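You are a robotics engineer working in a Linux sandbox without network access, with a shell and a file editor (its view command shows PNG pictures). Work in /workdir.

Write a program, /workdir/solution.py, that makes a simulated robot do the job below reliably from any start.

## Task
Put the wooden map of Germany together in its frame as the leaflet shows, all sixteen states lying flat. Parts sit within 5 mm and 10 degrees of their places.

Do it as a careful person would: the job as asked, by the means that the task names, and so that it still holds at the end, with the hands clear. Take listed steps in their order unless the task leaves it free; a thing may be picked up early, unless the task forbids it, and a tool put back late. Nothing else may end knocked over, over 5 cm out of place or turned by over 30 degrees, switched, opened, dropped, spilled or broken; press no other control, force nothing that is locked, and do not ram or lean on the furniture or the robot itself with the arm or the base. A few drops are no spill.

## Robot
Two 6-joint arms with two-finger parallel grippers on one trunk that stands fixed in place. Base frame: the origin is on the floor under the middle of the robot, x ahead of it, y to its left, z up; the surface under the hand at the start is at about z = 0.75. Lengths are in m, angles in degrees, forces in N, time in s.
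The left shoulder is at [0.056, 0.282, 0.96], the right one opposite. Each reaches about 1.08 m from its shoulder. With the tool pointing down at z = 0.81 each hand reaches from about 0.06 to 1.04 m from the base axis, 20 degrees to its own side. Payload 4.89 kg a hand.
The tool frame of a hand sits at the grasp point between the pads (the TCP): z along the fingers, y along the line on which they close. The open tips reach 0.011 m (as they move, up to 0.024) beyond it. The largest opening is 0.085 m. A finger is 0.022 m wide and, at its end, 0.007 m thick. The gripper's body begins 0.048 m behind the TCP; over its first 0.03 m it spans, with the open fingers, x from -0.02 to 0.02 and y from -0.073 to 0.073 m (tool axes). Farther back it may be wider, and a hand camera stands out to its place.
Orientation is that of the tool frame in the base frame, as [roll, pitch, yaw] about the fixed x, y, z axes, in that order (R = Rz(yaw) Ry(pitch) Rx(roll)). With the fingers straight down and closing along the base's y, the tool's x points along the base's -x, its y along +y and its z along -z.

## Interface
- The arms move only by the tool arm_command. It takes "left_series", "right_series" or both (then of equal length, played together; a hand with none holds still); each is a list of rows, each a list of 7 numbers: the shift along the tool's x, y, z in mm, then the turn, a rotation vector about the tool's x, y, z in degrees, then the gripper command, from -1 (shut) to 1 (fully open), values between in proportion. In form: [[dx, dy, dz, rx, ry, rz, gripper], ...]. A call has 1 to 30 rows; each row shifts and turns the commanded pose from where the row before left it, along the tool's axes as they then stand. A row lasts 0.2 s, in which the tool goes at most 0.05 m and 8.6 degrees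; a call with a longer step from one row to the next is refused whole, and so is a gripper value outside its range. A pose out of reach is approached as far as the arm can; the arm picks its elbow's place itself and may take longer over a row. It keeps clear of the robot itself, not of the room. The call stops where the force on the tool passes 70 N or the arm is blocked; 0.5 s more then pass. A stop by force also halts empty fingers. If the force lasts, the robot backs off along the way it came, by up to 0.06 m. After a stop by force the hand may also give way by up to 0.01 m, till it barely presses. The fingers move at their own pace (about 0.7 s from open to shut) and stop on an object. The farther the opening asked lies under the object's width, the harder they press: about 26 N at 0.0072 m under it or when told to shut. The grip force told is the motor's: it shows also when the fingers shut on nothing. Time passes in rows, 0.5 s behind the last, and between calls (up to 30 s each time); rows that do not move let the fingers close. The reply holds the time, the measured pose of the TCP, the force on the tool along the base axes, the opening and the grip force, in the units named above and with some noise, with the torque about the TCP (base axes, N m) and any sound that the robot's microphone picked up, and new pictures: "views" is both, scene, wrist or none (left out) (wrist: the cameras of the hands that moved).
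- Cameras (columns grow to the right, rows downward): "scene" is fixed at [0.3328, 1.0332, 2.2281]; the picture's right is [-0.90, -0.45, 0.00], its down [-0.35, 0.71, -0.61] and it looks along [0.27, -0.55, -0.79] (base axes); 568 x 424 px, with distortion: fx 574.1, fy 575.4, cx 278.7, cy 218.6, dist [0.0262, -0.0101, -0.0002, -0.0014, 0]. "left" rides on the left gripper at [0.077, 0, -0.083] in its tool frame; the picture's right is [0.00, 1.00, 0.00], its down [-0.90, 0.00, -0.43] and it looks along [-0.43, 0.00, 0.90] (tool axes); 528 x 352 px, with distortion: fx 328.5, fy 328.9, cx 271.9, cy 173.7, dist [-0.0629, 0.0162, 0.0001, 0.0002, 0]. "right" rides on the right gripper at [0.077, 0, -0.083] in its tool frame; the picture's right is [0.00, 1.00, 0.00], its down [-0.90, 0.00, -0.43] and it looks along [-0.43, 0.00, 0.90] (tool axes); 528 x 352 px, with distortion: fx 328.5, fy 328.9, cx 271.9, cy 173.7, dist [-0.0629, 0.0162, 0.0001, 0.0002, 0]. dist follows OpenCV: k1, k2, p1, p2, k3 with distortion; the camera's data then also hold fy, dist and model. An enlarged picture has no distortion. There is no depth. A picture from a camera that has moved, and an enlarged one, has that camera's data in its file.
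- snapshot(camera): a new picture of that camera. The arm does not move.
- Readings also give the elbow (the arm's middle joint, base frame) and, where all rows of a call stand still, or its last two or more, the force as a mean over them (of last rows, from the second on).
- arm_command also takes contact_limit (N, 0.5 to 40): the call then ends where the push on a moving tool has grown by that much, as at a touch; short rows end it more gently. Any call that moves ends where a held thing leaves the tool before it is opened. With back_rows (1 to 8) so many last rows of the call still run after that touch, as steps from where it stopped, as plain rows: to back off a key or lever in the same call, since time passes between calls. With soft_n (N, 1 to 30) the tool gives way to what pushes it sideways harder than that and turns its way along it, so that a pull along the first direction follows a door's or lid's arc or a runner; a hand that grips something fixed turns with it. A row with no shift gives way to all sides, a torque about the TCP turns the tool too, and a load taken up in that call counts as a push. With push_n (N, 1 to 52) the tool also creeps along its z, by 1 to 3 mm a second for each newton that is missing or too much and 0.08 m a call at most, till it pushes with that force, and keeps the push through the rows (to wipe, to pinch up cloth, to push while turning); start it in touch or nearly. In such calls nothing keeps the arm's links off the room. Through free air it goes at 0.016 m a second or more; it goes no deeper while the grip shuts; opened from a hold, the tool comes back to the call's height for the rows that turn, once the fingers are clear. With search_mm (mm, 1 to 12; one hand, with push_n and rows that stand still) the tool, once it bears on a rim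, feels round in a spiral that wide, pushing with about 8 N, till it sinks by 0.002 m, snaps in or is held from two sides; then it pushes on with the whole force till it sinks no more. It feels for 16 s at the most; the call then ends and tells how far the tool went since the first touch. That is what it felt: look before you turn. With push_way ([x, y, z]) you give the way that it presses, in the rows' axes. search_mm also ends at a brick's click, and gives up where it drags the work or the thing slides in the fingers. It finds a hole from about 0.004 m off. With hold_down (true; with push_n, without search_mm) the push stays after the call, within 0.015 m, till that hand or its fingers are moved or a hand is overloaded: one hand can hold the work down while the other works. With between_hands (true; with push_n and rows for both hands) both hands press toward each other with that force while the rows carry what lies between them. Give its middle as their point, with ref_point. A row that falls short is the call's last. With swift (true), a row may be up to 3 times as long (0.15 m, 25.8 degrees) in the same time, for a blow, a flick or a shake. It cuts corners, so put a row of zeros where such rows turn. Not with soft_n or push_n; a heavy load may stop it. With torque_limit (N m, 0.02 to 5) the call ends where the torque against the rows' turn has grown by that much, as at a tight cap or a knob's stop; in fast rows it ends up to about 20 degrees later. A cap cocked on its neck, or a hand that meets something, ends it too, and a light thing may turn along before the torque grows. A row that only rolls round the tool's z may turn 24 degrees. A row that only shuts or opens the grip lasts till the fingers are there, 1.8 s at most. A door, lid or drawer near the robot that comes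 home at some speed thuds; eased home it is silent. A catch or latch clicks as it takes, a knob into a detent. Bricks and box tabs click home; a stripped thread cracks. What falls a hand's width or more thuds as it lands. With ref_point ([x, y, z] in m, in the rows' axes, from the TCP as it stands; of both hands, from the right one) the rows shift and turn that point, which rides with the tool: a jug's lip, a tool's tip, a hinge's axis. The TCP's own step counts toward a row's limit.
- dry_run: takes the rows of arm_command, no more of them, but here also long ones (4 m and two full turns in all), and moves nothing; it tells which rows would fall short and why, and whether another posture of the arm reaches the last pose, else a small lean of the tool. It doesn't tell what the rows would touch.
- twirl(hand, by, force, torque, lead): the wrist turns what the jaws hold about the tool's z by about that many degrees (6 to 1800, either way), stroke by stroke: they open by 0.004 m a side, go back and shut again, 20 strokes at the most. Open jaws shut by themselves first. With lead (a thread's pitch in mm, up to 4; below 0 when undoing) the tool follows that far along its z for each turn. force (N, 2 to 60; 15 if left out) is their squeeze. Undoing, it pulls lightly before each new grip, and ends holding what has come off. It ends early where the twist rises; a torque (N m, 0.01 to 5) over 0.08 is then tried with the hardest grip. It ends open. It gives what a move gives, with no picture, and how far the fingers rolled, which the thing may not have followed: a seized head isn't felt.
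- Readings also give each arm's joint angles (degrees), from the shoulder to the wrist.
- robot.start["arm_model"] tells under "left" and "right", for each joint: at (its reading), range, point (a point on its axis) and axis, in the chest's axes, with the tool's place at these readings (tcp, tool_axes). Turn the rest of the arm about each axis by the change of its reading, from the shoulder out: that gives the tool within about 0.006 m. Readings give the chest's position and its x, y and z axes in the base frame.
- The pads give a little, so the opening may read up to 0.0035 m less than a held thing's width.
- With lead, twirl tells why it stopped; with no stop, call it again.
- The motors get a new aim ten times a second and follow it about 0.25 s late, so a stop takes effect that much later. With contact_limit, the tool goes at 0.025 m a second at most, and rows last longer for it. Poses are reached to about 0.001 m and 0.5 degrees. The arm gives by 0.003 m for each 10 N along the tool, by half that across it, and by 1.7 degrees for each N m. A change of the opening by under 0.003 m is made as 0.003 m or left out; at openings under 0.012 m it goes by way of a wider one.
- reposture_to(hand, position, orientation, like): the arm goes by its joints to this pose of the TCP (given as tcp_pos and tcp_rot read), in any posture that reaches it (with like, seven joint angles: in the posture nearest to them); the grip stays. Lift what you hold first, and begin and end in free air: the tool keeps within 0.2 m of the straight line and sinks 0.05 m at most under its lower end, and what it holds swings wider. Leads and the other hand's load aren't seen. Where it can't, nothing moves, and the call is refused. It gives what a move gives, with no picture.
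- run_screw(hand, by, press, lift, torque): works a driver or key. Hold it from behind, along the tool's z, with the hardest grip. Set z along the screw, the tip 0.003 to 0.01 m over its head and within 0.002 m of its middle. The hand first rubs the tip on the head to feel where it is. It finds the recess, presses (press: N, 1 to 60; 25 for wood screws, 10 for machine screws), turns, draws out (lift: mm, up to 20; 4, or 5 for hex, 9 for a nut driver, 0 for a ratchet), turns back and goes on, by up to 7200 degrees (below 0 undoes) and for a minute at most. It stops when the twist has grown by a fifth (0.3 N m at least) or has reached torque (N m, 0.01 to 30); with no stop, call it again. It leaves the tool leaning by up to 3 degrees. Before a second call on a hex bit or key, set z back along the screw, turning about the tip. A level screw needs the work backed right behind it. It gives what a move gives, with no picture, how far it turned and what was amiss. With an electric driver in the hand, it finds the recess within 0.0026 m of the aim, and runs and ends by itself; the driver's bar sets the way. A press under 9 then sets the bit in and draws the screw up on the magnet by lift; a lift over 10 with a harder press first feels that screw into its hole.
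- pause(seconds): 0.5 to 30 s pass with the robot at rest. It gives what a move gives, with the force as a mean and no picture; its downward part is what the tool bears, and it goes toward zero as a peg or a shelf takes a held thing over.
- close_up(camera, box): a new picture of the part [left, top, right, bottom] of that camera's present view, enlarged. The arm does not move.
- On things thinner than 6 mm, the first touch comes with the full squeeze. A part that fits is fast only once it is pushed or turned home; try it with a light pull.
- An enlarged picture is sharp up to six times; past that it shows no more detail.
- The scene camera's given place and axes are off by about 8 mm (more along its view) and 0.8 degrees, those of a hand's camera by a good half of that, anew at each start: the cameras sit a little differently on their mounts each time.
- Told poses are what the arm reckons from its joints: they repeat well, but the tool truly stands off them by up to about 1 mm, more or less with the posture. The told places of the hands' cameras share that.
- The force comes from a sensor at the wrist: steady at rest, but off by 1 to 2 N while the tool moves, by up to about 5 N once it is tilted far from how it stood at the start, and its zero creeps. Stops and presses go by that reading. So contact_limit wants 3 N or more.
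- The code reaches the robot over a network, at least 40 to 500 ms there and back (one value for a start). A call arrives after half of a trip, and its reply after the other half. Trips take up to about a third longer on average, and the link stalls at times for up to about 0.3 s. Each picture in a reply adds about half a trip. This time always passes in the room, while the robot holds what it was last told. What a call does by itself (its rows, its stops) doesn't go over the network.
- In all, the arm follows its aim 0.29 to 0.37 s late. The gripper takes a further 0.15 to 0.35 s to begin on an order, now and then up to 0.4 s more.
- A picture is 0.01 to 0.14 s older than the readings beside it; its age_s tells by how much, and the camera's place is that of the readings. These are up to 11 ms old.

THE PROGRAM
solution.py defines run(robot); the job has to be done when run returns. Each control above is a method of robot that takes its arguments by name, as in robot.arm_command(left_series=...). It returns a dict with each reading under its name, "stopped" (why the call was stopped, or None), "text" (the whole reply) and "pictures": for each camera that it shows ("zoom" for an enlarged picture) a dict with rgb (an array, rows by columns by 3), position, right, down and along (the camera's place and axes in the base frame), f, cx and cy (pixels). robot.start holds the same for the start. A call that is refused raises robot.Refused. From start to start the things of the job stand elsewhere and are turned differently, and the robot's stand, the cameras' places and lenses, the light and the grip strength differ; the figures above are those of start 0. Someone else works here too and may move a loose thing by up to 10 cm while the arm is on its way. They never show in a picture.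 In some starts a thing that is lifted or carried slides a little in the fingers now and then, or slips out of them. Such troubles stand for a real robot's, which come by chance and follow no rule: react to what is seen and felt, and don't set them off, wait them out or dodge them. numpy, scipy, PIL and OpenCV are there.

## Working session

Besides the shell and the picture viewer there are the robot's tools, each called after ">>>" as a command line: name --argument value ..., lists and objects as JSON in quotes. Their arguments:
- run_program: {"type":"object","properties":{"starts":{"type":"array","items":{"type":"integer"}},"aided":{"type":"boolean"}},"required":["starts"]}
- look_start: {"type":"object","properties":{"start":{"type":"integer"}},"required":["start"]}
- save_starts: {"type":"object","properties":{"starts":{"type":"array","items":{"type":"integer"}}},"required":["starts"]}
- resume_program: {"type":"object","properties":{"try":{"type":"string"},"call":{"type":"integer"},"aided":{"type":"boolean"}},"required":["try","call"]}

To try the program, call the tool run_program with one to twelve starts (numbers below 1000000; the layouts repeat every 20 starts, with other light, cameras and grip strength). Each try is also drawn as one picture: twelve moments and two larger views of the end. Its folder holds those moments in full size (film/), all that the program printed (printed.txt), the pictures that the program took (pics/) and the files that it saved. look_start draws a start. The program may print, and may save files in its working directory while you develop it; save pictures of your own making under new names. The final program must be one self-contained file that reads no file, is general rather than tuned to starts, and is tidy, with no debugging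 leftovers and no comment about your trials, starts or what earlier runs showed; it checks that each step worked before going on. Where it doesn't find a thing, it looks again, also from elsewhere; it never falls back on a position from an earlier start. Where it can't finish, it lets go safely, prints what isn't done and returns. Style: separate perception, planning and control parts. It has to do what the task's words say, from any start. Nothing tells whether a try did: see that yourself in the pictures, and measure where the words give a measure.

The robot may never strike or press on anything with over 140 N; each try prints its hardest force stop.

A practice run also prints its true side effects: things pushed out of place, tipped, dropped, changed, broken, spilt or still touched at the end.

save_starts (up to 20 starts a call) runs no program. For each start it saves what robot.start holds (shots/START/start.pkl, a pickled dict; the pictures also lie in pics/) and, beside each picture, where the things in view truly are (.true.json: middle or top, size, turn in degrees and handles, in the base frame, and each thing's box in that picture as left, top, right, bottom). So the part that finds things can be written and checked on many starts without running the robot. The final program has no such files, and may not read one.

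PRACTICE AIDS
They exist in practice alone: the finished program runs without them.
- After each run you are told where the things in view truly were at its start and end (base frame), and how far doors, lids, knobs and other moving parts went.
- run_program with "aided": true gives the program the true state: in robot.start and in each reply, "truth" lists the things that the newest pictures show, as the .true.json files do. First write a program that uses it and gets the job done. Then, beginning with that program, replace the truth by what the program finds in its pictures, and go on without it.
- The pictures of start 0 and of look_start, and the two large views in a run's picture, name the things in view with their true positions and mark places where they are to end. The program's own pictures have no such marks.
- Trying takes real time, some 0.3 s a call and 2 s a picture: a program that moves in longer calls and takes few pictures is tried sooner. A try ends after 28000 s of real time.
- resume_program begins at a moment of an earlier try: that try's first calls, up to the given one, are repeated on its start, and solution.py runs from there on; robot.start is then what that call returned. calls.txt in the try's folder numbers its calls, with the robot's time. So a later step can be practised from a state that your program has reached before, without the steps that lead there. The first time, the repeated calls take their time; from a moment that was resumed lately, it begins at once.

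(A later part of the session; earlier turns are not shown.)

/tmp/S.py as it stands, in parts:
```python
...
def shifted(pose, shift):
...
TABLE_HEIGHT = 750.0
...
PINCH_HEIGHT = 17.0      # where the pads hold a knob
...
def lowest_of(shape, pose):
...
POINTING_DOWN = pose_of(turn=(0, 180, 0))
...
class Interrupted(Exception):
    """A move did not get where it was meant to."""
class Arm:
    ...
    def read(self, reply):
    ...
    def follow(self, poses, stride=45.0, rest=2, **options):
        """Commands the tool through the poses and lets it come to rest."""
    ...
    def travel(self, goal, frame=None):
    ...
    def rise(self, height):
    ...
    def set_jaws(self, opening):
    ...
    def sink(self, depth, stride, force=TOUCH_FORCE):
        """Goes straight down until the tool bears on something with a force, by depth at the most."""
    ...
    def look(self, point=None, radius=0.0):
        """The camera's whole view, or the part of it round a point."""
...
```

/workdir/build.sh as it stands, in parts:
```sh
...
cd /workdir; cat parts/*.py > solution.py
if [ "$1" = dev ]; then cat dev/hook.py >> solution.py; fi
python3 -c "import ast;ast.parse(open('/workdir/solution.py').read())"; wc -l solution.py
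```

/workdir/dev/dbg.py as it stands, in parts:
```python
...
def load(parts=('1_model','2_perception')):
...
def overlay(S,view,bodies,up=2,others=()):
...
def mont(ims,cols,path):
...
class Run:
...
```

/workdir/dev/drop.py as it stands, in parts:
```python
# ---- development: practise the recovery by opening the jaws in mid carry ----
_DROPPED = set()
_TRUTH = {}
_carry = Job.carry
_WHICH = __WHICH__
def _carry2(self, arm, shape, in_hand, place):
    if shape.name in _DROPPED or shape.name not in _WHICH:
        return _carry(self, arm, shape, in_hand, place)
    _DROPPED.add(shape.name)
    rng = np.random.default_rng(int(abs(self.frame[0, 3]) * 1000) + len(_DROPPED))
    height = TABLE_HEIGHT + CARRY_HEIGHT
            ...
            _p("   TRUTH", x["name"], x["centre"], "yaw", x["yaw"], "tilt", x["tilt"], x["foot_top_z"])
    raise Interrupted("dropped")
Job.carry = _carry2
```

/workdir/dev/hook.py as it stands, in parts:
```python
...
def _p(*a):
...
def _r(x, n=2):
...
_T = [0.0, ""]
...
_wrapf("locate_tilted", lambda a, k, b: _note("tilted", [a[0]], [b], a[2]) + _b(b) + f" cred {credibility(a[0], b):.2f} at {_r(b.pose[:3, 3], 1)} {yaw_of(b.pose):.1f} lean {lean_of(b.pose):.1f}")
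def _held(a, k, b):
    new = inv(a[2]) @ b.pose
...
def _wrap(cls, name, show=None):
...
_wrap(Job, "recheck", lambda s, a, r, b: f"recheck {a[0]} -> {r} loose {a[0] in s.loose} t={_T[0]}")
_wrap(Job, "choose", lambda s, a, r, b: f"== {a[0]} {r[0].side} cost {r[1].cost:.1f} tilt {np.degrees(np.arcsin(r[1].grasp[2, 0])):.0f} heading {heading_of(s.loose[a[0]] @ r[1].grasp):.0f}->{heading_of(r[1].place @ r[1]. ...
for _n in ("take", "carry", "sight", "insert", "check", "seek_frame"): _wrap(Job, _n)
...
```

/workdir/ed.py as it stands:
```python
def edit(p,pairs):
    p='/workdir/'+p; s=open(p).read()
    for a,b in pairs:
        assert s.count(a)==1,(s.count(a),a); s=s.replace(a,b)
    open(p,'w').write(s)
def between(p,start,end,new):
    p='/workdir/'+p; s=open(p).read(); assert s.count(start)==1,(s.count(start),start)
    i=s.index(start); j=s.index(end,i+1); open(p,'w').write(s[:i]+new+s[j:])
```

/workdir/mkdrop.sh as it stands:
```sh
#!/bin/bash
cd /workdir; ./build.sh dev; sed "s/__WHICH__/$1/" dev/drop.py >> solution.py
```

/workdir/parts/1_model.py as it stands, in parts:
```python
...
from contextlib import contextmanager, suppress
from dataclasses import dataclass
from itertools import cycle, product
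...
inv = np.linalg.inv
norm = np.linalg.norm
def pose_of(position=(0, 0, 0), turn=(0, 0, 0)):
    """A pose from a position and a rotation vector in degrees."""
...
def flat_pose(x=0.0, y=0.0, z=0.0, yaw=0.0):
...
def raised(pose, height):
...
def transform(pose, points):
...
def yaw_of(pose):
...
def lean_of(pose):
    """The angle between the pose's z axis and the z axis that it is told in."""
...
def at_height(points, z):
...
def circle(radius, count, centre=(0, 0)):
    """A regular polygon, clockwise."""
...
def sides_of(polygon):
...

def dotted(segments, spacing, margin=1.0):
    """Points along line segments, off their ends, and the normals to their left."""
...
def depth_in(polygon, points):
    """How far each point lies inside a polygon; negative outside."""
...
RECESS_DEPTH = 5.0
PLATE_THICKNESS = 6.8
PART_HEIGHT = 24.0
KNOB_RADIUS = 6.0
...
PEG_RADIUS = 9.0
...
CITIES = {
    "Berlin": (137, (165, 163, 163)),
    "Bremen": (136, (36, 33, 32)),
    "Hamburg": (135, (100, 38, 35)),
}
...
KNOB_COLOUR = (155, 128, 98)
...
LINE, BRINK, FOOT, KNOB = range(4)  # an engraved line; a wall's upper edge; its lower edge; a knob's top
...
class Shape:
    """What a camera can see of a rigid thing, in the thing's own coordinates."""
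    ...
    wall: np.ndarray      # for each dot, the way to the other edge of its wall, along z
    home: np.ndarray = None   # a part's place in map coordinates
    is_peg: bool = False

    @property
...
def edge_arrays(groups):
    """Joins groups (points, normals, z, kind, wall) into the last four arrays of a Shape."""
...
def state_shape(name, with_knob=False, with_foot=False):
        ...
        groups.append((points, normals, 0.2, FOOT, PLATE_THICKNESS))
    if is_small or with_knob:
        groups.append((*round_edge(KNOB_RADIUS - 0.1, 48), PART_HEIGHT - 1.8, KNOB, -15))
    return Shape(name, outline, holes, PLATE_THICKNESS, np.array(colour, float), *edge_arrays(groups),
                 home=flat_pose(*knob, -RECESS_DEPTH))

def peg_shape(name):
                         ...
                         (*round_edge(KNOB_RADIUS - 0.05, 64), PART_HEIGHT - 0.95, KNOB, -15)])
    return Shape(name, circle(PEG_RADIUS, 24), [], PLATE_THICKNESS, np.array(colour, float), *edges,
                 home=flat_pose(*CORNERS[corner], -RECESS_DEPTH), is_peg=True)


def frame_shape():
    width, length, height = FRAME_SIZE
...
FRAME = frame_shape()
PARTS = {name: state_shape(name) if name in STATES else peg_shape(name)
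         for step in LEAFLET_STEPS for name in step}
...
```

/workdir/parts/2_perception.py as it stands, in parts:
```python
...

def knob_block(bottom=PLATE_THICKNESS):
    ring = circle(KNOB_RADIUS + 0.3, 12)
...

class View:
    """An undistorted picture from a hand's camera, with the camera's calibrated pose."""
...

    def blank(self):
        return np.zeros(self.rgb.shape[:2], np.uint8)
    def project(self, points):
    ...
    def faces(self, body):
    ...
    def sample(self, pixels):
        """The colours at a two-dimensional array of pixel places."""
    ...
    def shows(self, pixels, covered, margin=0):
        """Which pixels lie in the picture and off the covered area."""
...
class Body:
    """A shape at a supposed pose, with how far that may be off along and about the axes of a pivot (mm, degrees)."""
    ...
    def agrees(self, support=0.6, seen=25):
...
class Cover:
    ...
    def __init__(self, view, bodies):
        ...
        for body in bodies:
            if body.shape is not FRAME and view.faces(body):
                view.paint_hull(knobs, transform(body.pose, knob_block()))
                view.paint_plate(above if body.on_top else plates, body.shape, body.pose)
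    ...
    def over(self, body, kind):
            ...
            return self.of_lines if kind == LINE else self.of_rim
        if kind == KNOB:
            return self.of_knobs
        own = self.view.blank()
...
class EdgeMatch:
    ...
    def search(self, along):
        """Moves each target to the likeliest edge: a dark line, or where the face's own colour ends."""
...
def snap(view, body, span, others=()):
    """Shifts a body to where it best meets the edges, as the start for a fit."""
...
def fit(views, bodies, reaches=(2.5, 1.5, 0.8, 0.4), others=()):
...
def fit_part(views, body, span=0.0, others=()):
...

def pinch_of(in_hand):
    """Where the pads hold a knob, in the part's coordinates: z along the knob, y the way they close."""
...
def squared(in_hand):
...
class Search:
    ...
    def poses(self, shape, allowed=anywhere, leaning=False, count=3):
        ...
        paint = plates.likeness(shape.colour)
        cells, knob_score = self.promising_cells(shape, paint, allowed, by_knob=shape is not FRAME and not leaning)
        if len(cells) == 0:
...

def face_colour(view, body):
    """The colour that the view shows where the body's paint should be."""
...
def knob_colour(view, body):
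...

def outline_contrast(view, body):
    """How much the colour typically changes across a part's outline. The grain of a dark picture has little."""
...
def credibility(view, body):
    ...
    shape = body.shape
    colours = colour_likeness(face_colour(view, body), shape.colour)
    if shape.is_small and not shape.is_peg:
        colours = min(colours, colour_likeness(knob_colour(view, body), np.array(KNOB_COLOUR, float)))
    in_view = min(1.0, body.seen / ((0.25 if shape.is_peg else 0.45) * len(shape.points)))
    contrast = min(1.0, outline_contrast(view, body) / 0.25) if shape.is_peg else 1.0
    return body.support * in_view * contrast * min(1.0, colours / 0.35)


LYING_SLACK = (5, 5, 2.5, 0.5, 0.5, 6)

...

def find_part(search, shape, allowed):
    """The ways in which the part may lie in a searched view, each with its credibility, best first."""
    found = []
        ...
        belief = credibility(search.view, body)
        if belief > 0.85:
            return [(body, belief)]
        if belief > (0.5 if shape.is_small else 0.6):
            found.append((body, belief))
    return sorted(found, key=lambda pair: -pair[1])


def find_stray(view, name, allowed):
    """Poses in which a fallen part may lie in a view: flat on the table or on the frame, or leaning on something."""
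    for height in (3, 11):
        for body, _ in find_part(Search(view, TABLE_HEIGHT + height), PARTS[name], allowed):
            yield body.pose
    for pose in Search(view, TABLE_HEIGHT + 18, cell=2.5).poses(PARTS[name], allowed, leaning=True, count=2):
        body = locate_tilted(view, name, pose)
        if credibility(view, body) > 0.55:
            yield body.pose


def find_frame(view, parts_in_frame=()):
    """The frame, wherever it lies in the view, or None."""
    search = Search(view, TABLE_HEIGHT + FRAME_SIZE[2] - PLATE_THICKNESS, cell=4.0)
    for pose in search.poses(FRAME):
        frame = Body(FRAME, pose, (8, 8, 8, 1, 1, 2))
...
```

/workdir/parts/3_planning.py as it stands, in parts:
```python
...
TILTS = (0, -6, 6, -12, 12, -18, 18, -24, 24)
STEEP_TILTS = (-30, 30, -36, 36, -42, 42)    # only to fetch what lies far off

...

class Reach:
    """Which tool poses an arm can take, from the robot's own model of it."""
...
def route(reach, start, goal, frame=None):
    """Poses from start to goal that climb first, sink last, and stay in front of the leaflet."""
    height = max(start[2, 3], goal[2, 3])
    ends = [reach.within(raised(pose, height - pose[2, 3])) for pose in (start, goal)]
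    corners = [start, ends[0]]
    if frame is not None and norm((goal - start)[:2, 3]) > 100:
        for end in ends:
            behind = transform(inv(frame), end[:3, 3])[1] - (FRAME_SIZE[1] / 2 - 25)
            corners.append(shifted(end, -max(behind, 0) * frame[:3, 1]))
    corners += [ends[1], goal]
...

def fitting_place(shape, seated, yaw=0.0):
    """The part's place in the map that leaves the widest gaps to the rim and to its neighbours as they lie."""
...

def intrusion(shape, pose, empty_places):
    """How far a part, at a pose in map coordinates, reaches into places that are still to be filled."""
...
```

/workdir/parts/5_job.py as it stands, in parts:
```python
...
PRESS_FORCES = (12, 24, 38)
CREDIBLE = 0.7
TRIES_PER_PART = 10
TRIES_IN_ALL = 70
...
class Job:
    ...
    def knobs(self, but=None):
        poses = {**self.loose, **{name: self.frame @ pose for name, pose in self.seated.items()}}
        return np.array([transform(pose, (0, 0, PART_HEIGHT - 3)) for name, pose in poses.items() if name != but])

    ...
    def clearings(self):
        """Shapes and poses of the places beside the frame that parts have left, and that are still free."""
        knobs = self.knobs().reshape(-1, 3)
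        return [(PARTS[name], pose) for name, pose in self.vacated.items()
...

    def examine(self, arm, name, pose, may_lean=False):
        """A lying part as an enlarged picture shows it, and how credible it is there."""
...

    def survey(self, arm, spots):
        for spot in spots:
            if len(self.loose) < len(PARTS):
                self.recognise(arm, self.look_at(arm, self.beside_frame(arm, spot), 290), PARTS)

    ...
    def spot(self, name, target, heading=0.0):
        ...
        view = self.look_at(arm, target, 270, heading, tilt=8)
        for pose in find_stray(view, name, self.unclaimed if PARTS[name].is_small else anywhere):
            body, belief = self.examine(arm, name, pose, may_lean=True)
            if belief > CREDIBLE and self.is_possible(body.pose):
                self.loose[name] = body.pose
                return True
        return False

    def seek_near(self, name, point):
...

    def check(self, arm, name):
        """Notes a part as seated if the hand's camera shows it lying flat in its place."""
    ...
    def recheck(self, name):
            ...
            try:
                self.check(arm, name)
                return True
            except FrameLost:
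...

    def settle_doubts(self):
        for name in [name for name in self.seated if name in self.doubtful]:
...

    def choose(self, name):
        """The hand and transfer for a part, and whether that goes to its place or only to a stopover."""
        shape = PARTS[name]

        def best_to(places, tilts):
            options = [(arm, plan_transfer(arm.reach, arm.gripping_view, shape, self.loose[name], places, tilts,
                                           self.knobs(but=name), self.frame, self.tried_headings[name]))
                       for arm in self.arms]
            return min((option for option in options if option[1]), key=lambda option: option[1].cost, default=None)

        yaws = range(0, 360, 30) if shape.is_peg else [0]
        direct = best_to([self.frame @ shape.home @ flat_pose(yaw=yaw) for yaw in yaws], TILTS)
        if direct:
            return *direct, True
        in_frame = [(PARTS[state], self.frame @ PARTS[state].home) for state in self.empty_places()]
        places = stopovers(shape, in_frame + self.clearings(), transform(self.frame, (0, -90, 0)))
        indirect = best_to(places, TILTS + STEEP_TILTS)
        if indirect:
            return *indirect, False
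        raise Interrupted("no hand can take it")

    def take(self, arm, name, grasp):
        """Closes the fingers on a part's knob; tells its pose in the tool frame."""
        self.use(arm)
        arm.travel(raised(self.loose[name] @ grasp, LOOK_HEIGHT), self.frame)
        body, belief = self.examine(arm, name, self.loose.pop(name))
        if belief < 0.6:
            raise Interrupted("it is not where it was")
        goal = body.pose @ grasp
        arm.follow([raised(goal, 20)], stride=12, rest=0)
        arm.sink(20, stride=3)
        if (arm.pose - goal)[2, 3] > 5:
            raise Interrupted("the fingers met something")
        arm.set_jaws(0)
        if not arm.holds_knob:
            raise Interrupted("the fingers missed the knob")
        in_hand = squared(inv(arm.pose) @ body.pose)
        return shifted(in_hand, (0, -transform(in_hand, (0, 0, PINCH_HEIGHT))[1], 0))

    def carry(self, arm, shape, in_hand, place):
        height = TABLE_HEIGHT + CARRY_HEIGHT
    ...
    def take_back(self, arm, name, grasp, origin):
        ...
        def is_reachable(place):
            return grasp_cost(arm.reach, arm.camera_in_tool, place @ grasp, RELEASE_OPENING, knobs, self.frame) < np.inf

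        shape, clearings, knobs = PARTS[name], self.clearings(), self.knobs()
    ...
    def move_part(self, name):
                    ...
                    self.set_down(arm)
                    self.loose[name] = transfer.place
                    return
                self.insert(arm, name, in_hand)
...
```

```bash
cd /workdir && python3 - <<'E'
from ed import *
edit('parts/1_model.py',[('from dataclasses import','from copy import copy\nfrom dataclasses import')])
edit('parts/2_perception.py',[
('''    def blank(self):''','''    def moved(self, change):
        """The same picture, with the camera's pose changed in the base frame."""
        view = copy(self)
        view.pose = change @ self.pose
        return view

    def blank(self):'''),
('''def outline_contrast(''','''def shows_colours(view, body):
    """From 0 to 1: whether a view shows a part's colours where they should be."""
    shape = body.shape
    likeness = colour_likeness(face_colour(view, body), shape.colour)
    if shape.is_small and not shape.is_peg:
        likeness = min(likeness, colour_likeness(knob_colour(view, body), np.array(KNOB_COLOUR, float)))
    return min(1.0, likeness / 0.35)


def outline_contrast('''),
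('''    colours = colour_likeness(face_colour(view, body), shape.colour)
    if shape.is_small and not shape.is_peg:
        colours = min(colours, colour_likeness(knob_colour(view, body), np.array(KNOB_COLOUR, float)))
''',''),
('''contrast * min(1.0, colours / 0.35)''','''contrast * shows_colours(view, body)'''),
])
between('parts/5_job.py','''    def check(self''','''    def settle_doubts''','''    def check(self, arm, name, sightings):
        """Notes a part as seated if the hand's camera shows it lying flat in its place.

        The sightings are earlier views of the place, each with the frame's pose in it. The new views join them.
        """
        shape = PARTS[name]
        self.seated.pop(name, None)
        views = self.views_of(arm, shape, self.frame @ shape.home)
        others = self.register(views, Body(shape, self.frame @ shape.home, np.ones(6)))
        others += [stray for stray in self.strays().values() if stray.shape is not shape]
        sightings += [(view, self.frame) for view in views]
        views = [view.moved(self.frame @ inv(frame)) for view, frame in sightings]
        body = locate_placed(views, shape, self.frame @ shape.home, others)
        in_map = inv(self.frame) @ body.pose
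        is_there = body.agrees() and shows_colours(views[-1], body) > 0.3
        in_the_way = self.tries[name] < 4 and intrusion(shape, in_map, self.empty_places()) > 1.0
        if is_there and lies_home(shape, in_map) and not in_the_way:
            self.loose.pop(name, None)
            self.seated[name], self.tries[name] = flat_pose(*in_map[:2, 3], -RECESS_DEPTH, yaw_of(in_map)), 0
            return
        if is_there and body.agrees(support=0.7) and self.is_possible(body.pose):
            self.loose[name] = body.pose
        raise Interrupted("it does not lie well in its place")

    def recheck(self, name):
        """Looks closely at a part's place, from a second side if need be; tells whether the part lies there."""
        sightings = []
        for heading in (0, 70):
            target = transform(self.frame @ PARTS[name].home, (0, 0, PLATE_THICKNESS))
            arm = self.nearest_arm(target)
            self.turn_to(arm, target, 175, heading * -np.sign(arm.reach.base[1]))
            try:
                self.check(arm, name, sightings)
                return True
            except FrameLost:
                self.seek_frame(arm)
            except Interrupted:
                pass
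        return False

''')
edit('parts/5_job.py',[('''            self.check(arm, name)
''','''            self.check(arm, name, [])
''')])
edit('parts/2_perception.py',[('''def pinch_of(in_hand):''','''def locate_placed(views, shape, place, others):
    """A part that should lie at a place in the frame, among other bodies."""
    slack = (1.5, 1.5, 1.5, 1.5, 1.5, 3) if shape.is_small else (2, 2, 2, 3, 3, 2)
    return fit_part(views, Body(shape, place, slack, sunk=True), span=3, others=others)


def pinch_of(in_hand):''')])
edit('parts/3_planning.py',[('''def intrusion(''','''def lies_home(shape, pose):
    """Whether a part at a pose in map coordinates lies flat in its place."""
    off = inv(shape.home) @ pose
    unevenness = np.abs(transform(off, at_height(shape.outline, 0))[:, 2]).max()
    return norm(off[:2, 3]) < 3.5 and (shape.is_peg or abs(yaw_of(off)) < 7) and unevenness < (3 if shape.is_small else 4)


def intrusion(''')])
E
cat > t29.py <<'E'
import sys,time,glob,re; sys.path.insert(0,'dev')
from dbg import *
S=load(None); r=lambda x,n=2: np.round(x,n).tolist()
D={}
for f in sorted(glob.glob('runs/01[24]_*/log.pkl')):
    run=f.split('/')[1]; R=Run(S,run)
    for k,e in enumerate(R.L):
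        if e['ctx']!='check': continue
        b=e['bodies'][-1]
        if b['support']<0.5: continue
        v=R.view(e['views'][-1]); body=S.Body(S.PARTS[b['name']],b['pose'],np.ones(6))
        D.setdefault(b['name'],[]).append((r(float(S.colour_likeness(S.face_colour(v,body),body.shape.colour)/0.35)),r(S.shows_colours(v,body)),r(b['support']),run[2]+run[-3:],k))
for n,a in D.items(): print(n[:8],len(a),sorted(a,key=lambda x:(x[1],x[0]))[:8 if n=='Hamburg' else 3])
E
python3 t29.py; python3 mv.py 3 014_start201:135 014_start201:136 014_start201:139 014_start201:143 014_start201:146 013_start212:108 013_start212:109 013_start212:171 013_start212:172
```

```text
North Rh 12 [(2.11, 1.0, 1.0, '4212', 14), (2.2, 1.0, 1.0, '2204', 14), (2.23, 1.0, 1.0, '2209', 13)]
Saxony-A 12 [(2.05, 1.0, 0.99, '4201', 26), (2.11, 1.0, 0.96, '2201', 21), (2.24, 1.0, 0.99, '4209', 25)]
Brandenb 18 [(1.69, 1.0, 0.95, '2201', 28), (1.86, 1.0, 0.7, '2205', 457), (1.89, 1.0, 0.66, '2205', 373)]
Lower Sa 17 [(2.64, 1.0, 0.96, '2208', 34), (2.69, 1.0, 0.84, '2211', 31), (2.71, 1.0, 0.9, '2204', 35)]
Mecklenb 12 [(1.86, 1.0, 1.0, '2201', 42), (2.12, 1.0, 1.0, '2209', 41), (2.14, 1.0, 1.0, '2205', 41)]
Schleswi 26 [(1.87, 1.0, 0.97, '2205', 459), (1.89, 1.0, 0.81, '2201', 123), (1.93, 1.0, 1.0, '2205', 375)]
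Bavaria 16 [(2.4, 1.0, 1.0, '4201', 69), (2.44, 1.0, 0.99, '4201', 78), (2.45, 1.0, 1.0, '4209', 69)]
Baden-Wu 13 [(2.61, 1.0, 1.0, '2209', 62), (2.69, 1.0, 1.0, '4201', 90), (2.71, 1.0, 1.0, '2208', 62)]
Saarland 27 [(1.71, 1.0, 0.7, '2205', 266), (2.08, 1.0, 0.74, '2205', 377), (2.3, 1.0, 1.0, '2208', 126)]
Rhinelan 26 [(1.6, 1.0, 0.91, '4201', 108), (1.61, 1.0, 0.59, '2205', 270), (1.72, 1.0, 0.74, '4201', 423)]
Hesse 12 [(0.88, 0.88, 0.56, '2205', 225), (2.03, 1.0, 1.0, '4201', 123), (2.08, 1.0, 0.92, '2209', 83)]
Thuringi 12 [(2.41, 1.0, 1.0, '4212', 125), (2.42, 1.0, 1.0, '2208', 92), (2.48, 1.0, 1.0, '2205', 168)]
Saxony 13 [(2.31, 1.0, 0.95, '2211', 112), (2.32, 1.0, 1.0, '4212', 135), (2.33, 1.0, 0.99, '2212', 99)]
Berlin 27 [(1.85, 1.0, 1.0, '2208', 132), (1.9, 1.0, 1.0, '2208', 106), (2.1, 1.0, 1.0, '2204', 105)]
Bremen 27 [(1.64, 1.0, 0.76, '2201', 129), (1.75, 1.0, 0.78, '2205', 274), (1.77, 1.0, 0.8, '2205', 381)]
Hamburg 31 [(0.05, 0.05, 0.56, '4201', 360), (0.06, 0.06, 0.6, '4201', 192), (0.06, 0.06, 0.58, '4201', 283), (0.1, 0.1, 0.55, '4201', 194), (0.1, 0.1, 0.58, '4201', 362), (0.12, 0.12, 0.52, '4201', 281), (1.74, 1.0, 0.96, '2208', 136), (1.8, 1.0, 0.93, '2201', 131)]
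```

View /workdir/v/a.png

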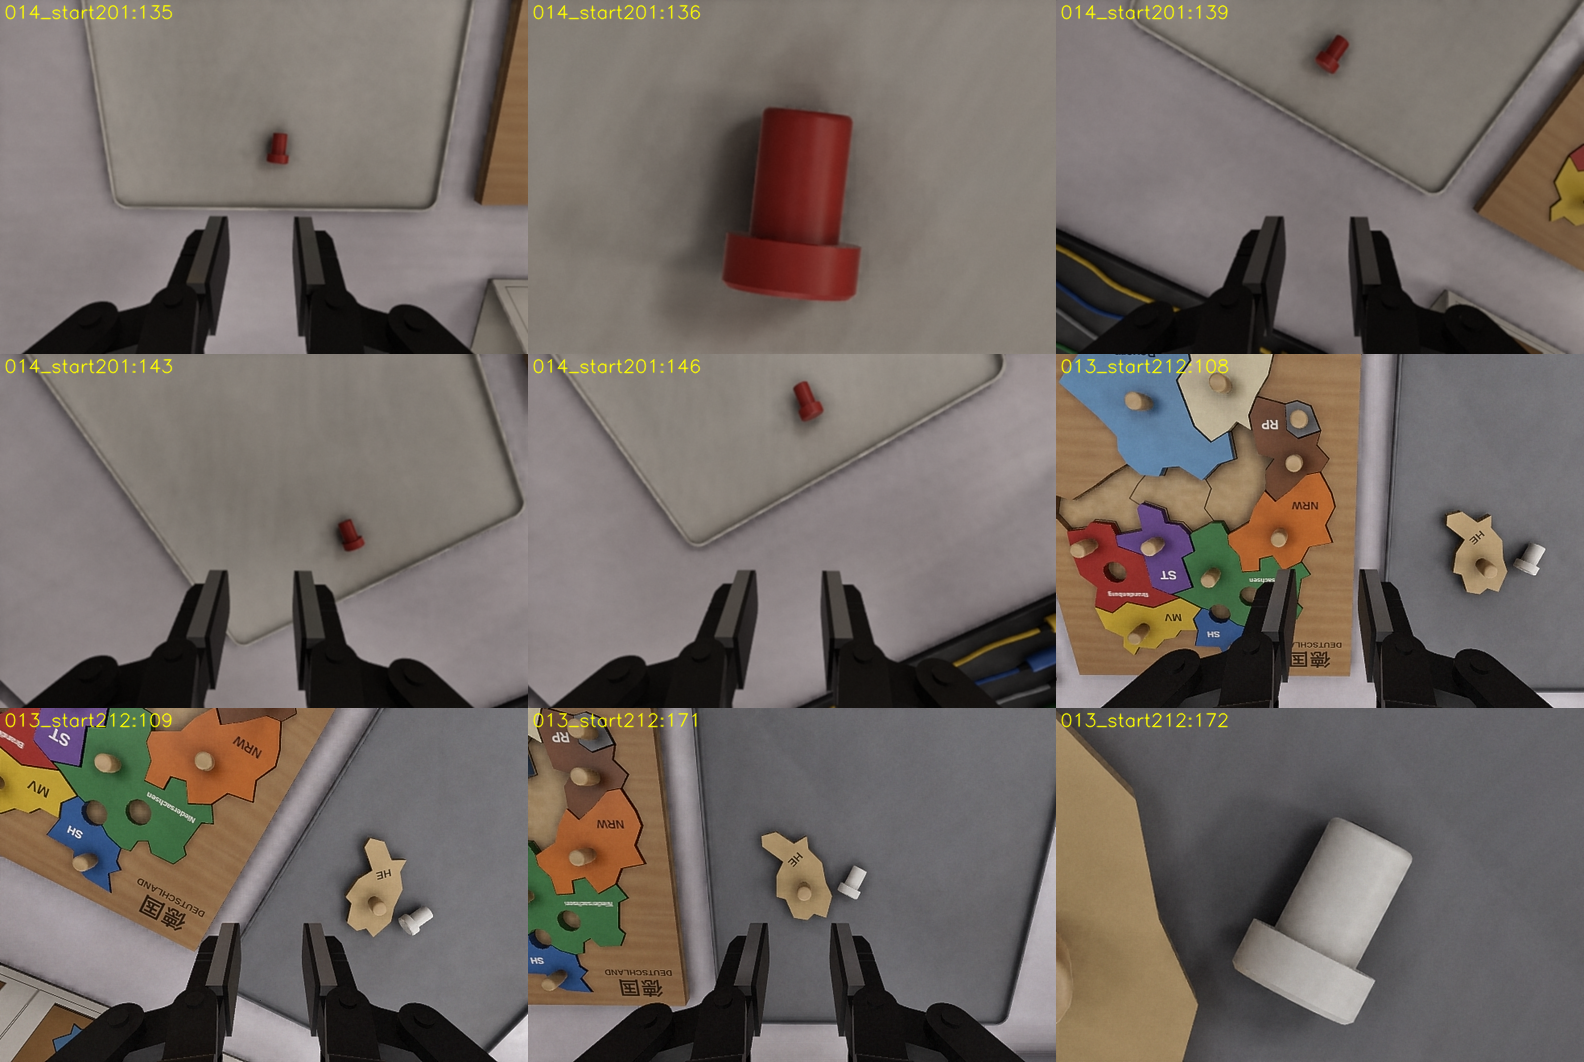

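```bash
cd /workdir && python3 - <<'E'
from ed import *
M='parts/1_model.py'
edit(M,[
('''def dotted(segments''','''def hull_of(points):
    """The convex hull of points in the plane, clockwise."""
    return points[cv2.convexHull(np.float32(points), clockwise=True, returnPoints=False)[:, 0]]


def dotted(segments'''),
('''    home: np.ndarray = None   # a part's place in map coordinates
    is_peg: bool = False
''','''    swatches: tuple = ()      # groups of points on it, each with the colour that it has there
    home: np.ndarray = None   # a part's place in map coordinates
    is_peg: bool = False

    @property
    def is_part(self):
        """Whether it is a plate with a knob on top."""
        return self.home is not None
'''),
('''    if is_small or with_knob:
''','''    swatches = [(at_height(points - 2.0 * normals, PLATE_THICKNESS), colour)]
    if is_small:
        swatches.append((at_height(circle(3.0, 12), PART_HEIGHT), KNOB_COLOUR))
    if is_small or with_knob:
'''),
('''                 home=flat_pose(*knob, -RECESS_DEPTH))''','''                 swatches, home=flat_pose(*knob, -RECESS_DEPTH))'''),
('''    return Shape(name, circle(PEG_RADIUS, 24), [], PLATE_THICKNESS, np.array(colour, float), *edges,
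                 home=''','''    rings = np.vstack([at_height(circle(4.8, 24), PART_HEIGHT), at_height(circle(7.6, 24), PLATE_THICKNESS)])
    return Shape(name, circle(PEG_RADIUS, 24), [], PLATE_THICKNESS, np.array(colour, float), *edges,
                 [(rings, colour)], home='''),
('''def frame_shape():''','''def cylinder(radius, bottom, top):
    return np.vstack([at_height(circle(radius, 24), z) for z in (bottom, top)])


def toppled_poses(part):
    """The ways in which a small part rests on a side of its plate and the end of its knob, its middle at the origin."""
    poses = []
    for start, end in sides_of(hull_of(part.outline))[:1 if part.is_peg else None]:
        normal = np.array([start[1] - end[1], end[0] - start[0]]) / norm(end - start)
        dip = np.degrees(np.arctan2(start @ normal - KNOB_RADIUS, PART_HEIGHT - PLATE_THICKNESS - 1))
        side_down = flat_pose(z=-PART_HEIGHT / 2, yaw=-np.degrees(np.arctan2(normal[1], normal[0])))
        poses.append(pose_of(turn=(0, 90 + dip, 0)) @ side_down)
    return poses


def is_toppled(pose):
    return lean_of(pose) > 60


def silhouette(part, pose, eye):
    """A level shape through a small part's middle that looks from a point like the part, and that shape's pose."""
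    middle = transform(pose, (0, 0, PART_HEIGHT / 2))
    hulls = []
    for solid in (np.vstack([at_height(part.outline, z) for z in (0, part.top)]),
                  cylinder(KNOB_RADIUS, part.top, PART_HEIGHT - 0.3)):
        rays = transform(pose, solid) - eye
        hulls.append(hull_of((eye - middle + rays * ((middle - eye)[2] / rays[:, 2:]))[:, :2]))
    groups, swatches = [], []
    for own, other, colour in zip(hulls, hulls[::-1], (part.colour, part.colour if part.is_peg else KNOB_COLOUR)):
        points, normals = dotted([side for side in sides_of(own) if norm(side[1] - side[0]) > 0.4], 0.7, margin=0)
        kept = depth_in(other, points) < -0.5
        groups.append((points[kept], normals[kept], part.top, BRINK, 0))
        swatches.append((at_height((points - 2.0 * normals)[kept], part.top), colour))
    shape = Shape(part.name, hull_of(np.vstack(hulls)), [], part.top, part.colour, *edge_arrays(groups), swatches)
    return shape, raised(pose_of(middle), -part.top)


def frame_shape():'''),
])
P='parts/2_perception.py'
between(P,'def knob_block(','class View','''KNOB_BLOCK = cylinder(KNOB_RADIUS + 0.2, PLATE_THICKNESS, PART_HEIGHT)


''')
s=open(P).read(); s=s.replace('knob_block()','KNOB_BLOCK'); open(P,'w').write(s)
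between(P,'def face_colour(','def outline_contrast','''def shows_colours(view, body):
    """From 0 to 1: whether a view shows a part's colours where they should be."""
    likeness = 1.0
    for points, colour in body.shape.swatches:
        pixels = view.project(transform(body.pose, points))
        pixels = pixels[view.shows(pixels, view.fingers)]
        if len(pixels) == 0:
            return 0.0
        seen = np.median(view.sample(pixels[None])[0], axis=0)
        likeness = min(likeness, colour_likeness(seen, np.array(colour, float)) / 0.35)
    return likeness


''')
edit(P,[
('''if body.shape is not FRAME and view.faces(body):''','''if body.shape.is_part and view.faces(body):'''),
('''        if kind == KNOB:
            return self.of_knobs''','''        if kind == KNOB or not body.shape.is_part:
            return self.of_knobs'''),
('''by_knob=shape is not FRAME and not leaning)''','''by_knob=shape.is_part and not leaning)'''),
('''if shape.is_peg else 1.0
''','''if shape.name in CITIES else 1.0
'''),
('''def find_part(search''','''def locate_toppled(view, name, pose):
    """The pose of a small part that lies on its side near a pose, and how credible it is."""
    for span, slack in ((5, (5, 5, 4, 0.1, 0.1, 12)), (0, (2, 2, 4, 0.1, 0.1, 5)), (0, (1, 1, 3, 0.1, 0.1, 3))):
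        shape, level = silhouette(PARTS[name], pose, view.pose[:3, 3])
        body = Body(shape, level, slack)
        if span:
            snap(view, body, span)
        fit([view], [body], (2, 1.2, 0.6) if span else (0.9, 0.6))
        pose = body.pose @ inv(level) @ pose
    return pose, credibility(view, body)


def find_toppled(search, part, allowed):
    """The poses in which a small part may lie on its side in a searched view, each with its credibility."""
    found = []
    for resting in toppled_poses(part):
        shape, level = silhouette(part, resting, eye=np.array([0, 0, 1e4]))
        found += [locate_toppled(search.view, part.name, pose @ inv(level) @ resting)
                  for pose in search.poses(shape, allowed)]
    return sorted(found, key=lambda pair: -pair[1])


def find_part(search'''),
])
E
cat > t30.py <<'E'
import sys,time,glob,re; sys.path.insert(0,'dev')
from dbg import *
S=load(None); r=lambda x,n=1: np.round(x,n).tolist()
print([r(S.lean_of(p)) for p in S.toppled_poses(S.PARTS['Saarland'])],[r(S.lean_of(p)) for p in S.toppled_poses(S.PARTS['Berlin'])])
ims=[]
def show(v,n,p):
    sh,l=S.silhouette(S.PARTS[n],p,v.pose[:3,3]); return overlay(S,v,[S.Body(sh,l,np.ones(6))],1)
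for run,n,vs in (('014_start201','Hamburg',[135,139,143,146]),('013_start212','Berlin',[108,109,171])):
    R=Run(S,run)
    for vi in vs:
        v=R.view(vi); t=time.time(); f=S.find_toppled(S.Search(v,760),S.PARTS[n],S.anywhere)
        print(run,vi,[(r(p[:3,3]),r(np.degrees(np.arctan2(p[1,2],p[0,2]))),r(c,2)) for p,c in f],r(time.time()-t))
        if vi in(135,171):
            v2=R.view(vi+1); p,c=S.locate_toppled(v2,n,f[0][0]); print('   zoom',r(p[:3,3]),r(np.degrees(np.arctan2(p[1,2],p[0,2]))),c); ims.append(show(v2,n,p))
mont(ims,2,'v/a.png')
E
python3 t30.py
```

```text
[113.3, 107.7, 104.2, 107.4, 108.8, 105.1] [100.2]
014_start201 135 [([787.9, -300.9, 763.7], 173.7, 0.99), ([786.8, -301.0, 770.1], -176.6, 0.38), ([786.8, -300.9, 770.0], -176.1, 0.37)] 0.3
   zoom [788.7, -300.7, 758.7] 174.0 0.907563025210084
014_start201 139 [([787.7, -300.8, 760.0], 173.8, 0.98), ([765.5, -294.4, 768.3], -9.8, 0.45), ([789.0, -299.9, 770.8], -168.9, 0.42)] 0.3
014_start201 143 [([790.7, -300.6, 758.0], 174.1, 1.0), ([788.3, -300.1, 764.8], -171.3, 0.44), ([762.5, -298.7, 769.9], -12.0, 0.16)] 0.3
014_start201 146 [([788.0, -300.7, 760.2], 174.1, 1.0), ([765.5, -295.4, 768.3], -7.7, 0.48), ([765.9, -303.5, 769.1], 15.2, 0.39)] 0.3
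013_start212 108 [([794.7, 277.4, 765.4], 153.3, 0.97), ([634.9, 143.0, 770.6], 2.7, 0.19), ([785.9, 147.3, 771.5], 178.5, 0.18)] 0.4
013_start212 109 [([795.4, 278.6, 763.9], 153.3, 0.93), ([771.9, 278.5, 771.9], -14.1, 0.54), ([789.1, 284.8, 766.0], -84.2, 0.27)] 0.5
013_start212 171 [([794.7, 278.3, 765.4], 152.9, 1.0), ([801.4, 444.0, 769.8], -173.7, 0.28), ([660.2, 157.6, 765.8], -1.9, 0.17)] 0.5
   zoom [794.5, 278.0, 766.1] 153.0 0.9586776859504132
```

View /workdir/v/a.png

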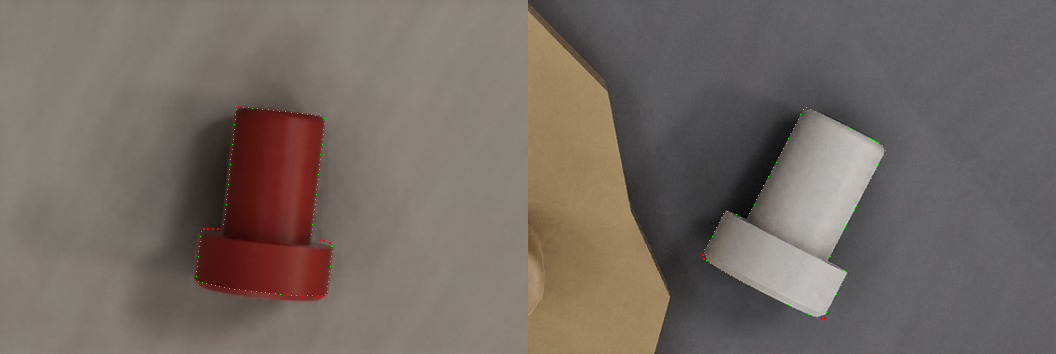

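```bash
cd /workdir && python3 - <<'E'
from ed import *
P='parts/2_perception.py'
between(P,'def find_stray(','def find_frame(','''def find_stray(view, name, allowed):
    """Poses in which a fallen part may lie in a view: flat on the table or the frame, on its side, or leaning."""
    part = PARTS[name]
    for height in (3, 11):
        search = Search(view, TABLE_HEIGHT + height)
        yield from (body.pose for body, _ in find_part(search, part, allowed))
    if part.is_small:
        yield from (pose for pose, belief in find_toppled(search, part, allowed)[:2] if belief > 0.55)
    for pose in Search(view, TABLE_HEIGHT + 18, cell=2.5).poses(part, allowed, leaning=True, count=2):
        body = locate_tilted(view, name, pose)
        if credibility(view, body) > 0.55:
            yield body.pose


''')
edit(P,[('''def find_toppled(search''','''def locate_loose(view, name, pose, may_lean):
    """The pose of a part that seems to be near a pose, and how credible it is."""
    if is_toppled(pose):
        return locate_toppled(view, name, pose)
    body = locate_lying(view, name, pose)
    belief = credibility(view, body)
    if may_lean and belief < CERTAIN:
        tilted = locate_tilted(view, name, pose)
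        if credibility(view, tilted) > max(belief + 0.08, 0.8):
            return tilted.pose, credibility(view, tilted)
    return body.pose, belief


def find_toppled(search'''),
('''LYING_SLACK = (''','''CREDIBLE, CERTAIN = 0.7, 0.88
LYING_SLACK = ('''),
('''        if belief > 0.85:
            return [(body, belief)]
        if belief > (0.5 if shape.is_small else 0.6):
            found.append((body, belief))
''','''        if belief > CERTAIN:
            return [(body.pose, belief)]
        if belief > (0.5 if shape.is_small else 0.6):
            found.append((body.pose, belief))
'''),
('''The ways in which the part may lie in a searched view''','''The poses in which the part may lie flat in a searched view'''),
('''(body.pose for body, _ in find_part(''','''(pose for pose, _ in find_part('''),
('''    """The poses in which a small part may lie on its side in a searched view, each with its credibility."""''',
 '''    """The same as find_part, for a small part that lies on its side."""'''),
])
# order: find_part before find_toppled
s=open(P).read(); i=s.index('def find_toppled('); j=s.index('def find_part('); k=s.index('def find_stray(')
open(P,'w').write(s[:i]+s[j:k]+s[i:j]+s[k:])
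L='parts/3_planning.py'
edit(L,[
('''STEEP_TILTS =''','''RIGHTING_TILT = 62.0     # as far as the gripper can be laid over; from there a toppled part falls on its plate
STEEP_TILTS ='''),
('''    """Poses from start to goal that climb first, sink last, and stay in front of the leaflet."""
    height = max(start[2, 3], goal[2, 3])
    ends = [reach.within(raised(pose, height - pose[2, 3])) for pose in (start, goal)]
''','''    """Poses from start to goal that climb first, sink last, and stay in front of the leaflet.

    A tool that is laid far over is upright on the way.
    """
    height = max(start[2, 3], goal[2, 3])
    ends = [pose if lean_of(pose) > 130 else shifted(downward(heading_of(pose)), pose[:3, 3]) for pose in (start, goal)]
    ends = [reach.within(raised(pose, height - pose[2, 3])) for pose in ends]
'''),
('''def fitting_place(''','''def plan_righting(reach, camera_in_tool, shape, lying, spots, knobs, frame):
    """The best transfer that stands a toppled part up on one of the free spots, or None.

    Where it can only be taken with the camera on its plate's side, it is just laid down there, better turned.
    """
    def cost_at(tool):
        return grasp_cost(reach, camera_in_tool, tool, APPROACH_OPENING, knobs, frame)

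    from_above = grasp_of(np.degrees(np.arctan2(lying[2, 1], lying[2, 0])), 90)
    ways = (from_above, RIGHTING_TILT, 0), (from_above @ flat_pose(yaw=180), lean_of(lying) - 90, 20)
    options = []
    for (grasp, tilt, detour), slide, spot, side in product(ways, (-1, 5), spots, (-90, 90)):
        grasp = raised(grasp, slide)
        place = downward(reach.posture(spot @ POINTING_DOWN)[1] + side, tilt) @ inv(grasp)
        place = shifted(place, spot[:3, 3] - np.r_[place[:2, 3], lowest_of(shape, place)])
        wrist = transform(inv(frame) @ place @ grasp, (0, 0, -reach.hand))
        room = norm((knobs - spot[:3, 3])[:, :2], axis=1).min(initial=50)
        cost = detour + slide / 2 + abs(wrist[0]) / 100 + (50 - room) / 3
        options.append(Transfer(cost + cost_at(lying @ grasp) + cost_at(place @ grasp), grasp, place))
    return min((option for option in options if option.cost < np.inf), key=lambda option: option.cost, default=None)


def fitting_place('''),
])
J='parts/5_job.py'
edit(J,[('CREDIBLE = 0.7\n',''),
('''        return np.array([transform(pose, (0, 0, PART_HEIGHT - 3)) for name, pose in poses.items() if name != but])''',
'''        tops = [transform(pose, (0, 0, PART_HEIGHT - 3)) for name, pose in poses.items() if name != but]
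        return np.reshape(tops, (-1, 3))'''),
('''self.knobs().reshape(-1, 3)''','''self.knobs()'''),
])
between(J,'    def examine(','    def survey(','''    @staticmethod
    def examine(arm, name, pose, may_lean=False):
        """A loose part's pose as an enlarged picture shows it, and how credible it is there."""
        view = arm.look(transform(pose, (0, 0, 10)), PARTS[name].radius + 14)
        return locate_loose(view, name, pose, may_lean)

    def recognise(self, arm, view):
        """Notes which parts lie flat beside the frame in a view; small or doubtful ones get an enlarged look."""
        search = Search(view, TABLE_HEIGHT + 3)
        for name in sorted(set(PARTS) - set(self.loose), key=lambda name: -PARTS[name].radius):
            for pose, belief in find_part(search, PARTS[name], self.unclaimed_off_frame):
                if belief < CERTAIN or PARTS[name].is_small:
                    pose, belief = self.examine(arm, name, pose)
                if belief > CREDIBLE:
                    self.loose[name] = pose
                    break

''')
edit(J,[('''self.beside_frame(arm, spot), 290), PARTS)''','''self.beside_frame(arm, spot), 290))'''),
('''        for pose in find_stray(view, name, self.unclaimed if PARTS[name].is_small else anywhere):
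            body, belief = self.examine(arm, name, pose, may_lean=True)
            if belief > CREDIBLE and self.is_possible(body.pose):
                self.loose[name] = body.pose
                return True
        return False
''','''        best = CREDIBLE
        for guess in find_stray(view, name, self.unclaimed if PARTS[name].is_small else anywhere):
            pose, belief = self.examine(arm, name, guess, may_lean=True)
            if belief > best and self.is_possible(pose):
                self.loose[name], best = pose, belief
            if best > CERTAIN:
                break
        return best > CREDIBLE
''')])
between(J,'    def choose(','    def carry(','''    def choose(self, name):
        """The hand and transfer for a part, and whether that goes to its place or only to a stopover."""
        shape, lying, knobs = PARTS[name], self.loose[name], self.knobs(but=name)

        def best_of(plan):
            options = [(arm, transfer) for arm in self.arms if (transfer := plan(arm))]
            return min(options, key=lambda option: option[1].cost, default=None)

        def best_to(places, tilts):
            return best_of(lambda arm: plan_transfer(arm.reach, arm.gripping_view, shape, lying, places, tilts,
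                                                     knobs, self.frame, self.tried_headings[name]))

        front = transform(self.frame, (0, -90, 0))
        if is_toppled(lying):
            spots = [pose for other, pose in self.clearings() if not other.is_small]
            choice = best_of(lambda arm: plan_righting(arm.reach, arm.camera_in_tool, shape, lying, spots,
                                                       knobs, self.frame))
        else:
            yaws = range(0, 360, 30) if shape.is_peg else [0]
            if choice := best_to([self.frame @ shape.home @ flat_pose(yaw=yaw) for yaw in yaws], TILTS):
                return *choice, True
            in_frame = [(PARTS[state], self.frame @ PARTS[state].home) for state in self.empty_places()]
            choice = best_to(stopovers(shape, in_frame + self.clearings(), front), TILTS + STEEP_TILTS)
        if not choice:
            raise Interrupted("no hand can take it")
        return *choice, False

    def take(self, arm, name, grasp):
        """Closes the fingers on a part's knob; tells its pose in the tool frame."""
        self.use(arm)
        arm.travel(raised(self.loose[name] @ grasp, LOOK_HEIGHT), self.frame)
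        pose, belief = self.examine(arm, name, self.loose.pop(name))
        if belief < 0.6:
            raise Interrupted("it is not where it was")
        goal = pose @ grasp
        arm.follow([raised(goal, 20)], stride=12, rest=0)
        if is_toppled(pose):
            arm.sink(30, stride=2)
            arm.rise(2)
        else:
            arm.sink(20, stride=3)
        if (arm.pose - goal)[2, 3] > (10 if is_toppled(pose) else 5):
            raise Interrupted("the fingers met something")
        arm.set_jaws(0)
        if not arm.holds_knob:
            raise Interrupted("the fingers missed the knob")
        in_hand = squared(inv(arm.pose) @ pose)
        return shifted(in_hand, (0, -transform(in_hand, (0, 0, PINCH_HEIGHT))[1], 0))

''')
edit(J,[('''                    self.loose[name] = transfer.place
''','''                    self.seek_near(name, transfer.place[:3, 3])
''')])
edit('dev/hook.py',[('''def _held(''','''_lt = locate_toppled
def locate_toppled(view, name, pose):
    p, c = _lt(view, name, pose)
    if c > 0.5: _p(f"  toppled v{view.index} {name} cred {c:.2f} at {_r(p[:3, 3], 1)} az {np.degrees(np.arctan2(p[1, 2], p[0, 2])):.0f} lean {lean_of(p):.0f}")
    return p, c
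def _held('''),('_wrap(Job, "choose"','_wrap(Job, "set_down", lambda s, a, r, b: f"  set down, hand at {_r(a[0].pose[:3, 3], 0)} v{len(_VIEWS)} t={_T[0]}")\n_wrap(Job, "choose"')])
E
grep -n "def crowding" -A8 parts/3_planning.py; ./build.sh; awk 'length>120{print FILENAME": "FNR}' parts/*.py
```

```text
128:def crowding(tool, knobs, opening):
129-    """A cost for fingers that come close to the knobs of other parts; infinite where they would touch."""
130-    if len(knobs) == 0:
131-        return 0.0
132-    extent = (FINGER_HALF_WIDTH, opening / 2 + FINGER_THICKNESS + 3)
133-    beside = np.abs(transform(inv(tool), knobs)[:, :2]) - extent
134-    clearance = norm(np.maximum(beside, 0), axis=1).min() - KNOB_RADIUS
135-    return np.inf if clearance < 1 else (max(0.0, 7 - clearance) / 3) ** 2
136-
1887 solution.py
parts/3_planning.py: 243
```

```bash
cd /workdir && python3 - <<'E'
from ed import *
L='parts/3_planning.py'
edit(L,[
('''    ends = [pose if lean_of(pose) > 130 else shifted(downward(heading_of(pose)), pose[:3, 3]) for pose in (start, goal)]
''','''    ends = [shifted(downward(heading_of(pose)), pose[:3, 3]) if is_laid_over(pose) else pose for pose in (start, goal)]
'''),
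('''class Reach:''','''def is_laid_over(tool):
    return lean_of(tool) < 130


class Reach:'''),
('''    return norm(off[:2, 3]) < 3.5 and (shape.is_peg or abs(yaw_of(off)) < 7) and unevenness < (3 if shape.is_small else 4)
''','''    turn = 0 if shape.is_peg else abs(yaw_of(off))
    return norm(off[:2, 3]) < 3.5 and turn < 7 and unevenness < (3 if shape.is_small else 4)
'''),
])
edit('parts/5_job.py',[
('''            return grasp_cost(arm.reach, arm.camera_in_tool, place @ grasp, RELEASE_OPENING, knobs, self.frame) < np.inf
''','''            cost = grasp_cost(arm.reach, arm.camera_in_tool, place @ grasp, RELEASE_OPENING, knobs, self.frame)
            return cost < np.inf and not is_laid_over(place @ grasp)
'''),
])
edit('dev/drop.py',[
('''    if shape.name in _DROPPED or shape.name not in _WHICH:
        return _carry(self, arm, shape, in_hand, place)
    _DROPPED.add(shape.name)
''','''    if lean_of(arm.pose @ in_hand) > 60:
        _DROPPED.extend([shape.name] * 9)
    if _DROPPED.count(shape.name) >= _WHICH.count(shape.name):
        return _carry(self, arm, shape, in_hand, place)
    _DROPPED.append(shape.name)
    self.tries[shape.name] -= 1
'''),
('_DROPPED = set()','_DROPPED = []'),
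('''    raise Interrupted("dropped")''','''    raise Interrupted("d")'''),
])
E
./mkdrop.sh '["Saarland", "Berlin", "Bremen", "Hamburg"] * 4'; awk 'length>120{print FILENAME": "FNR}' parts/*.py
```

```text
1991 solution.py
```

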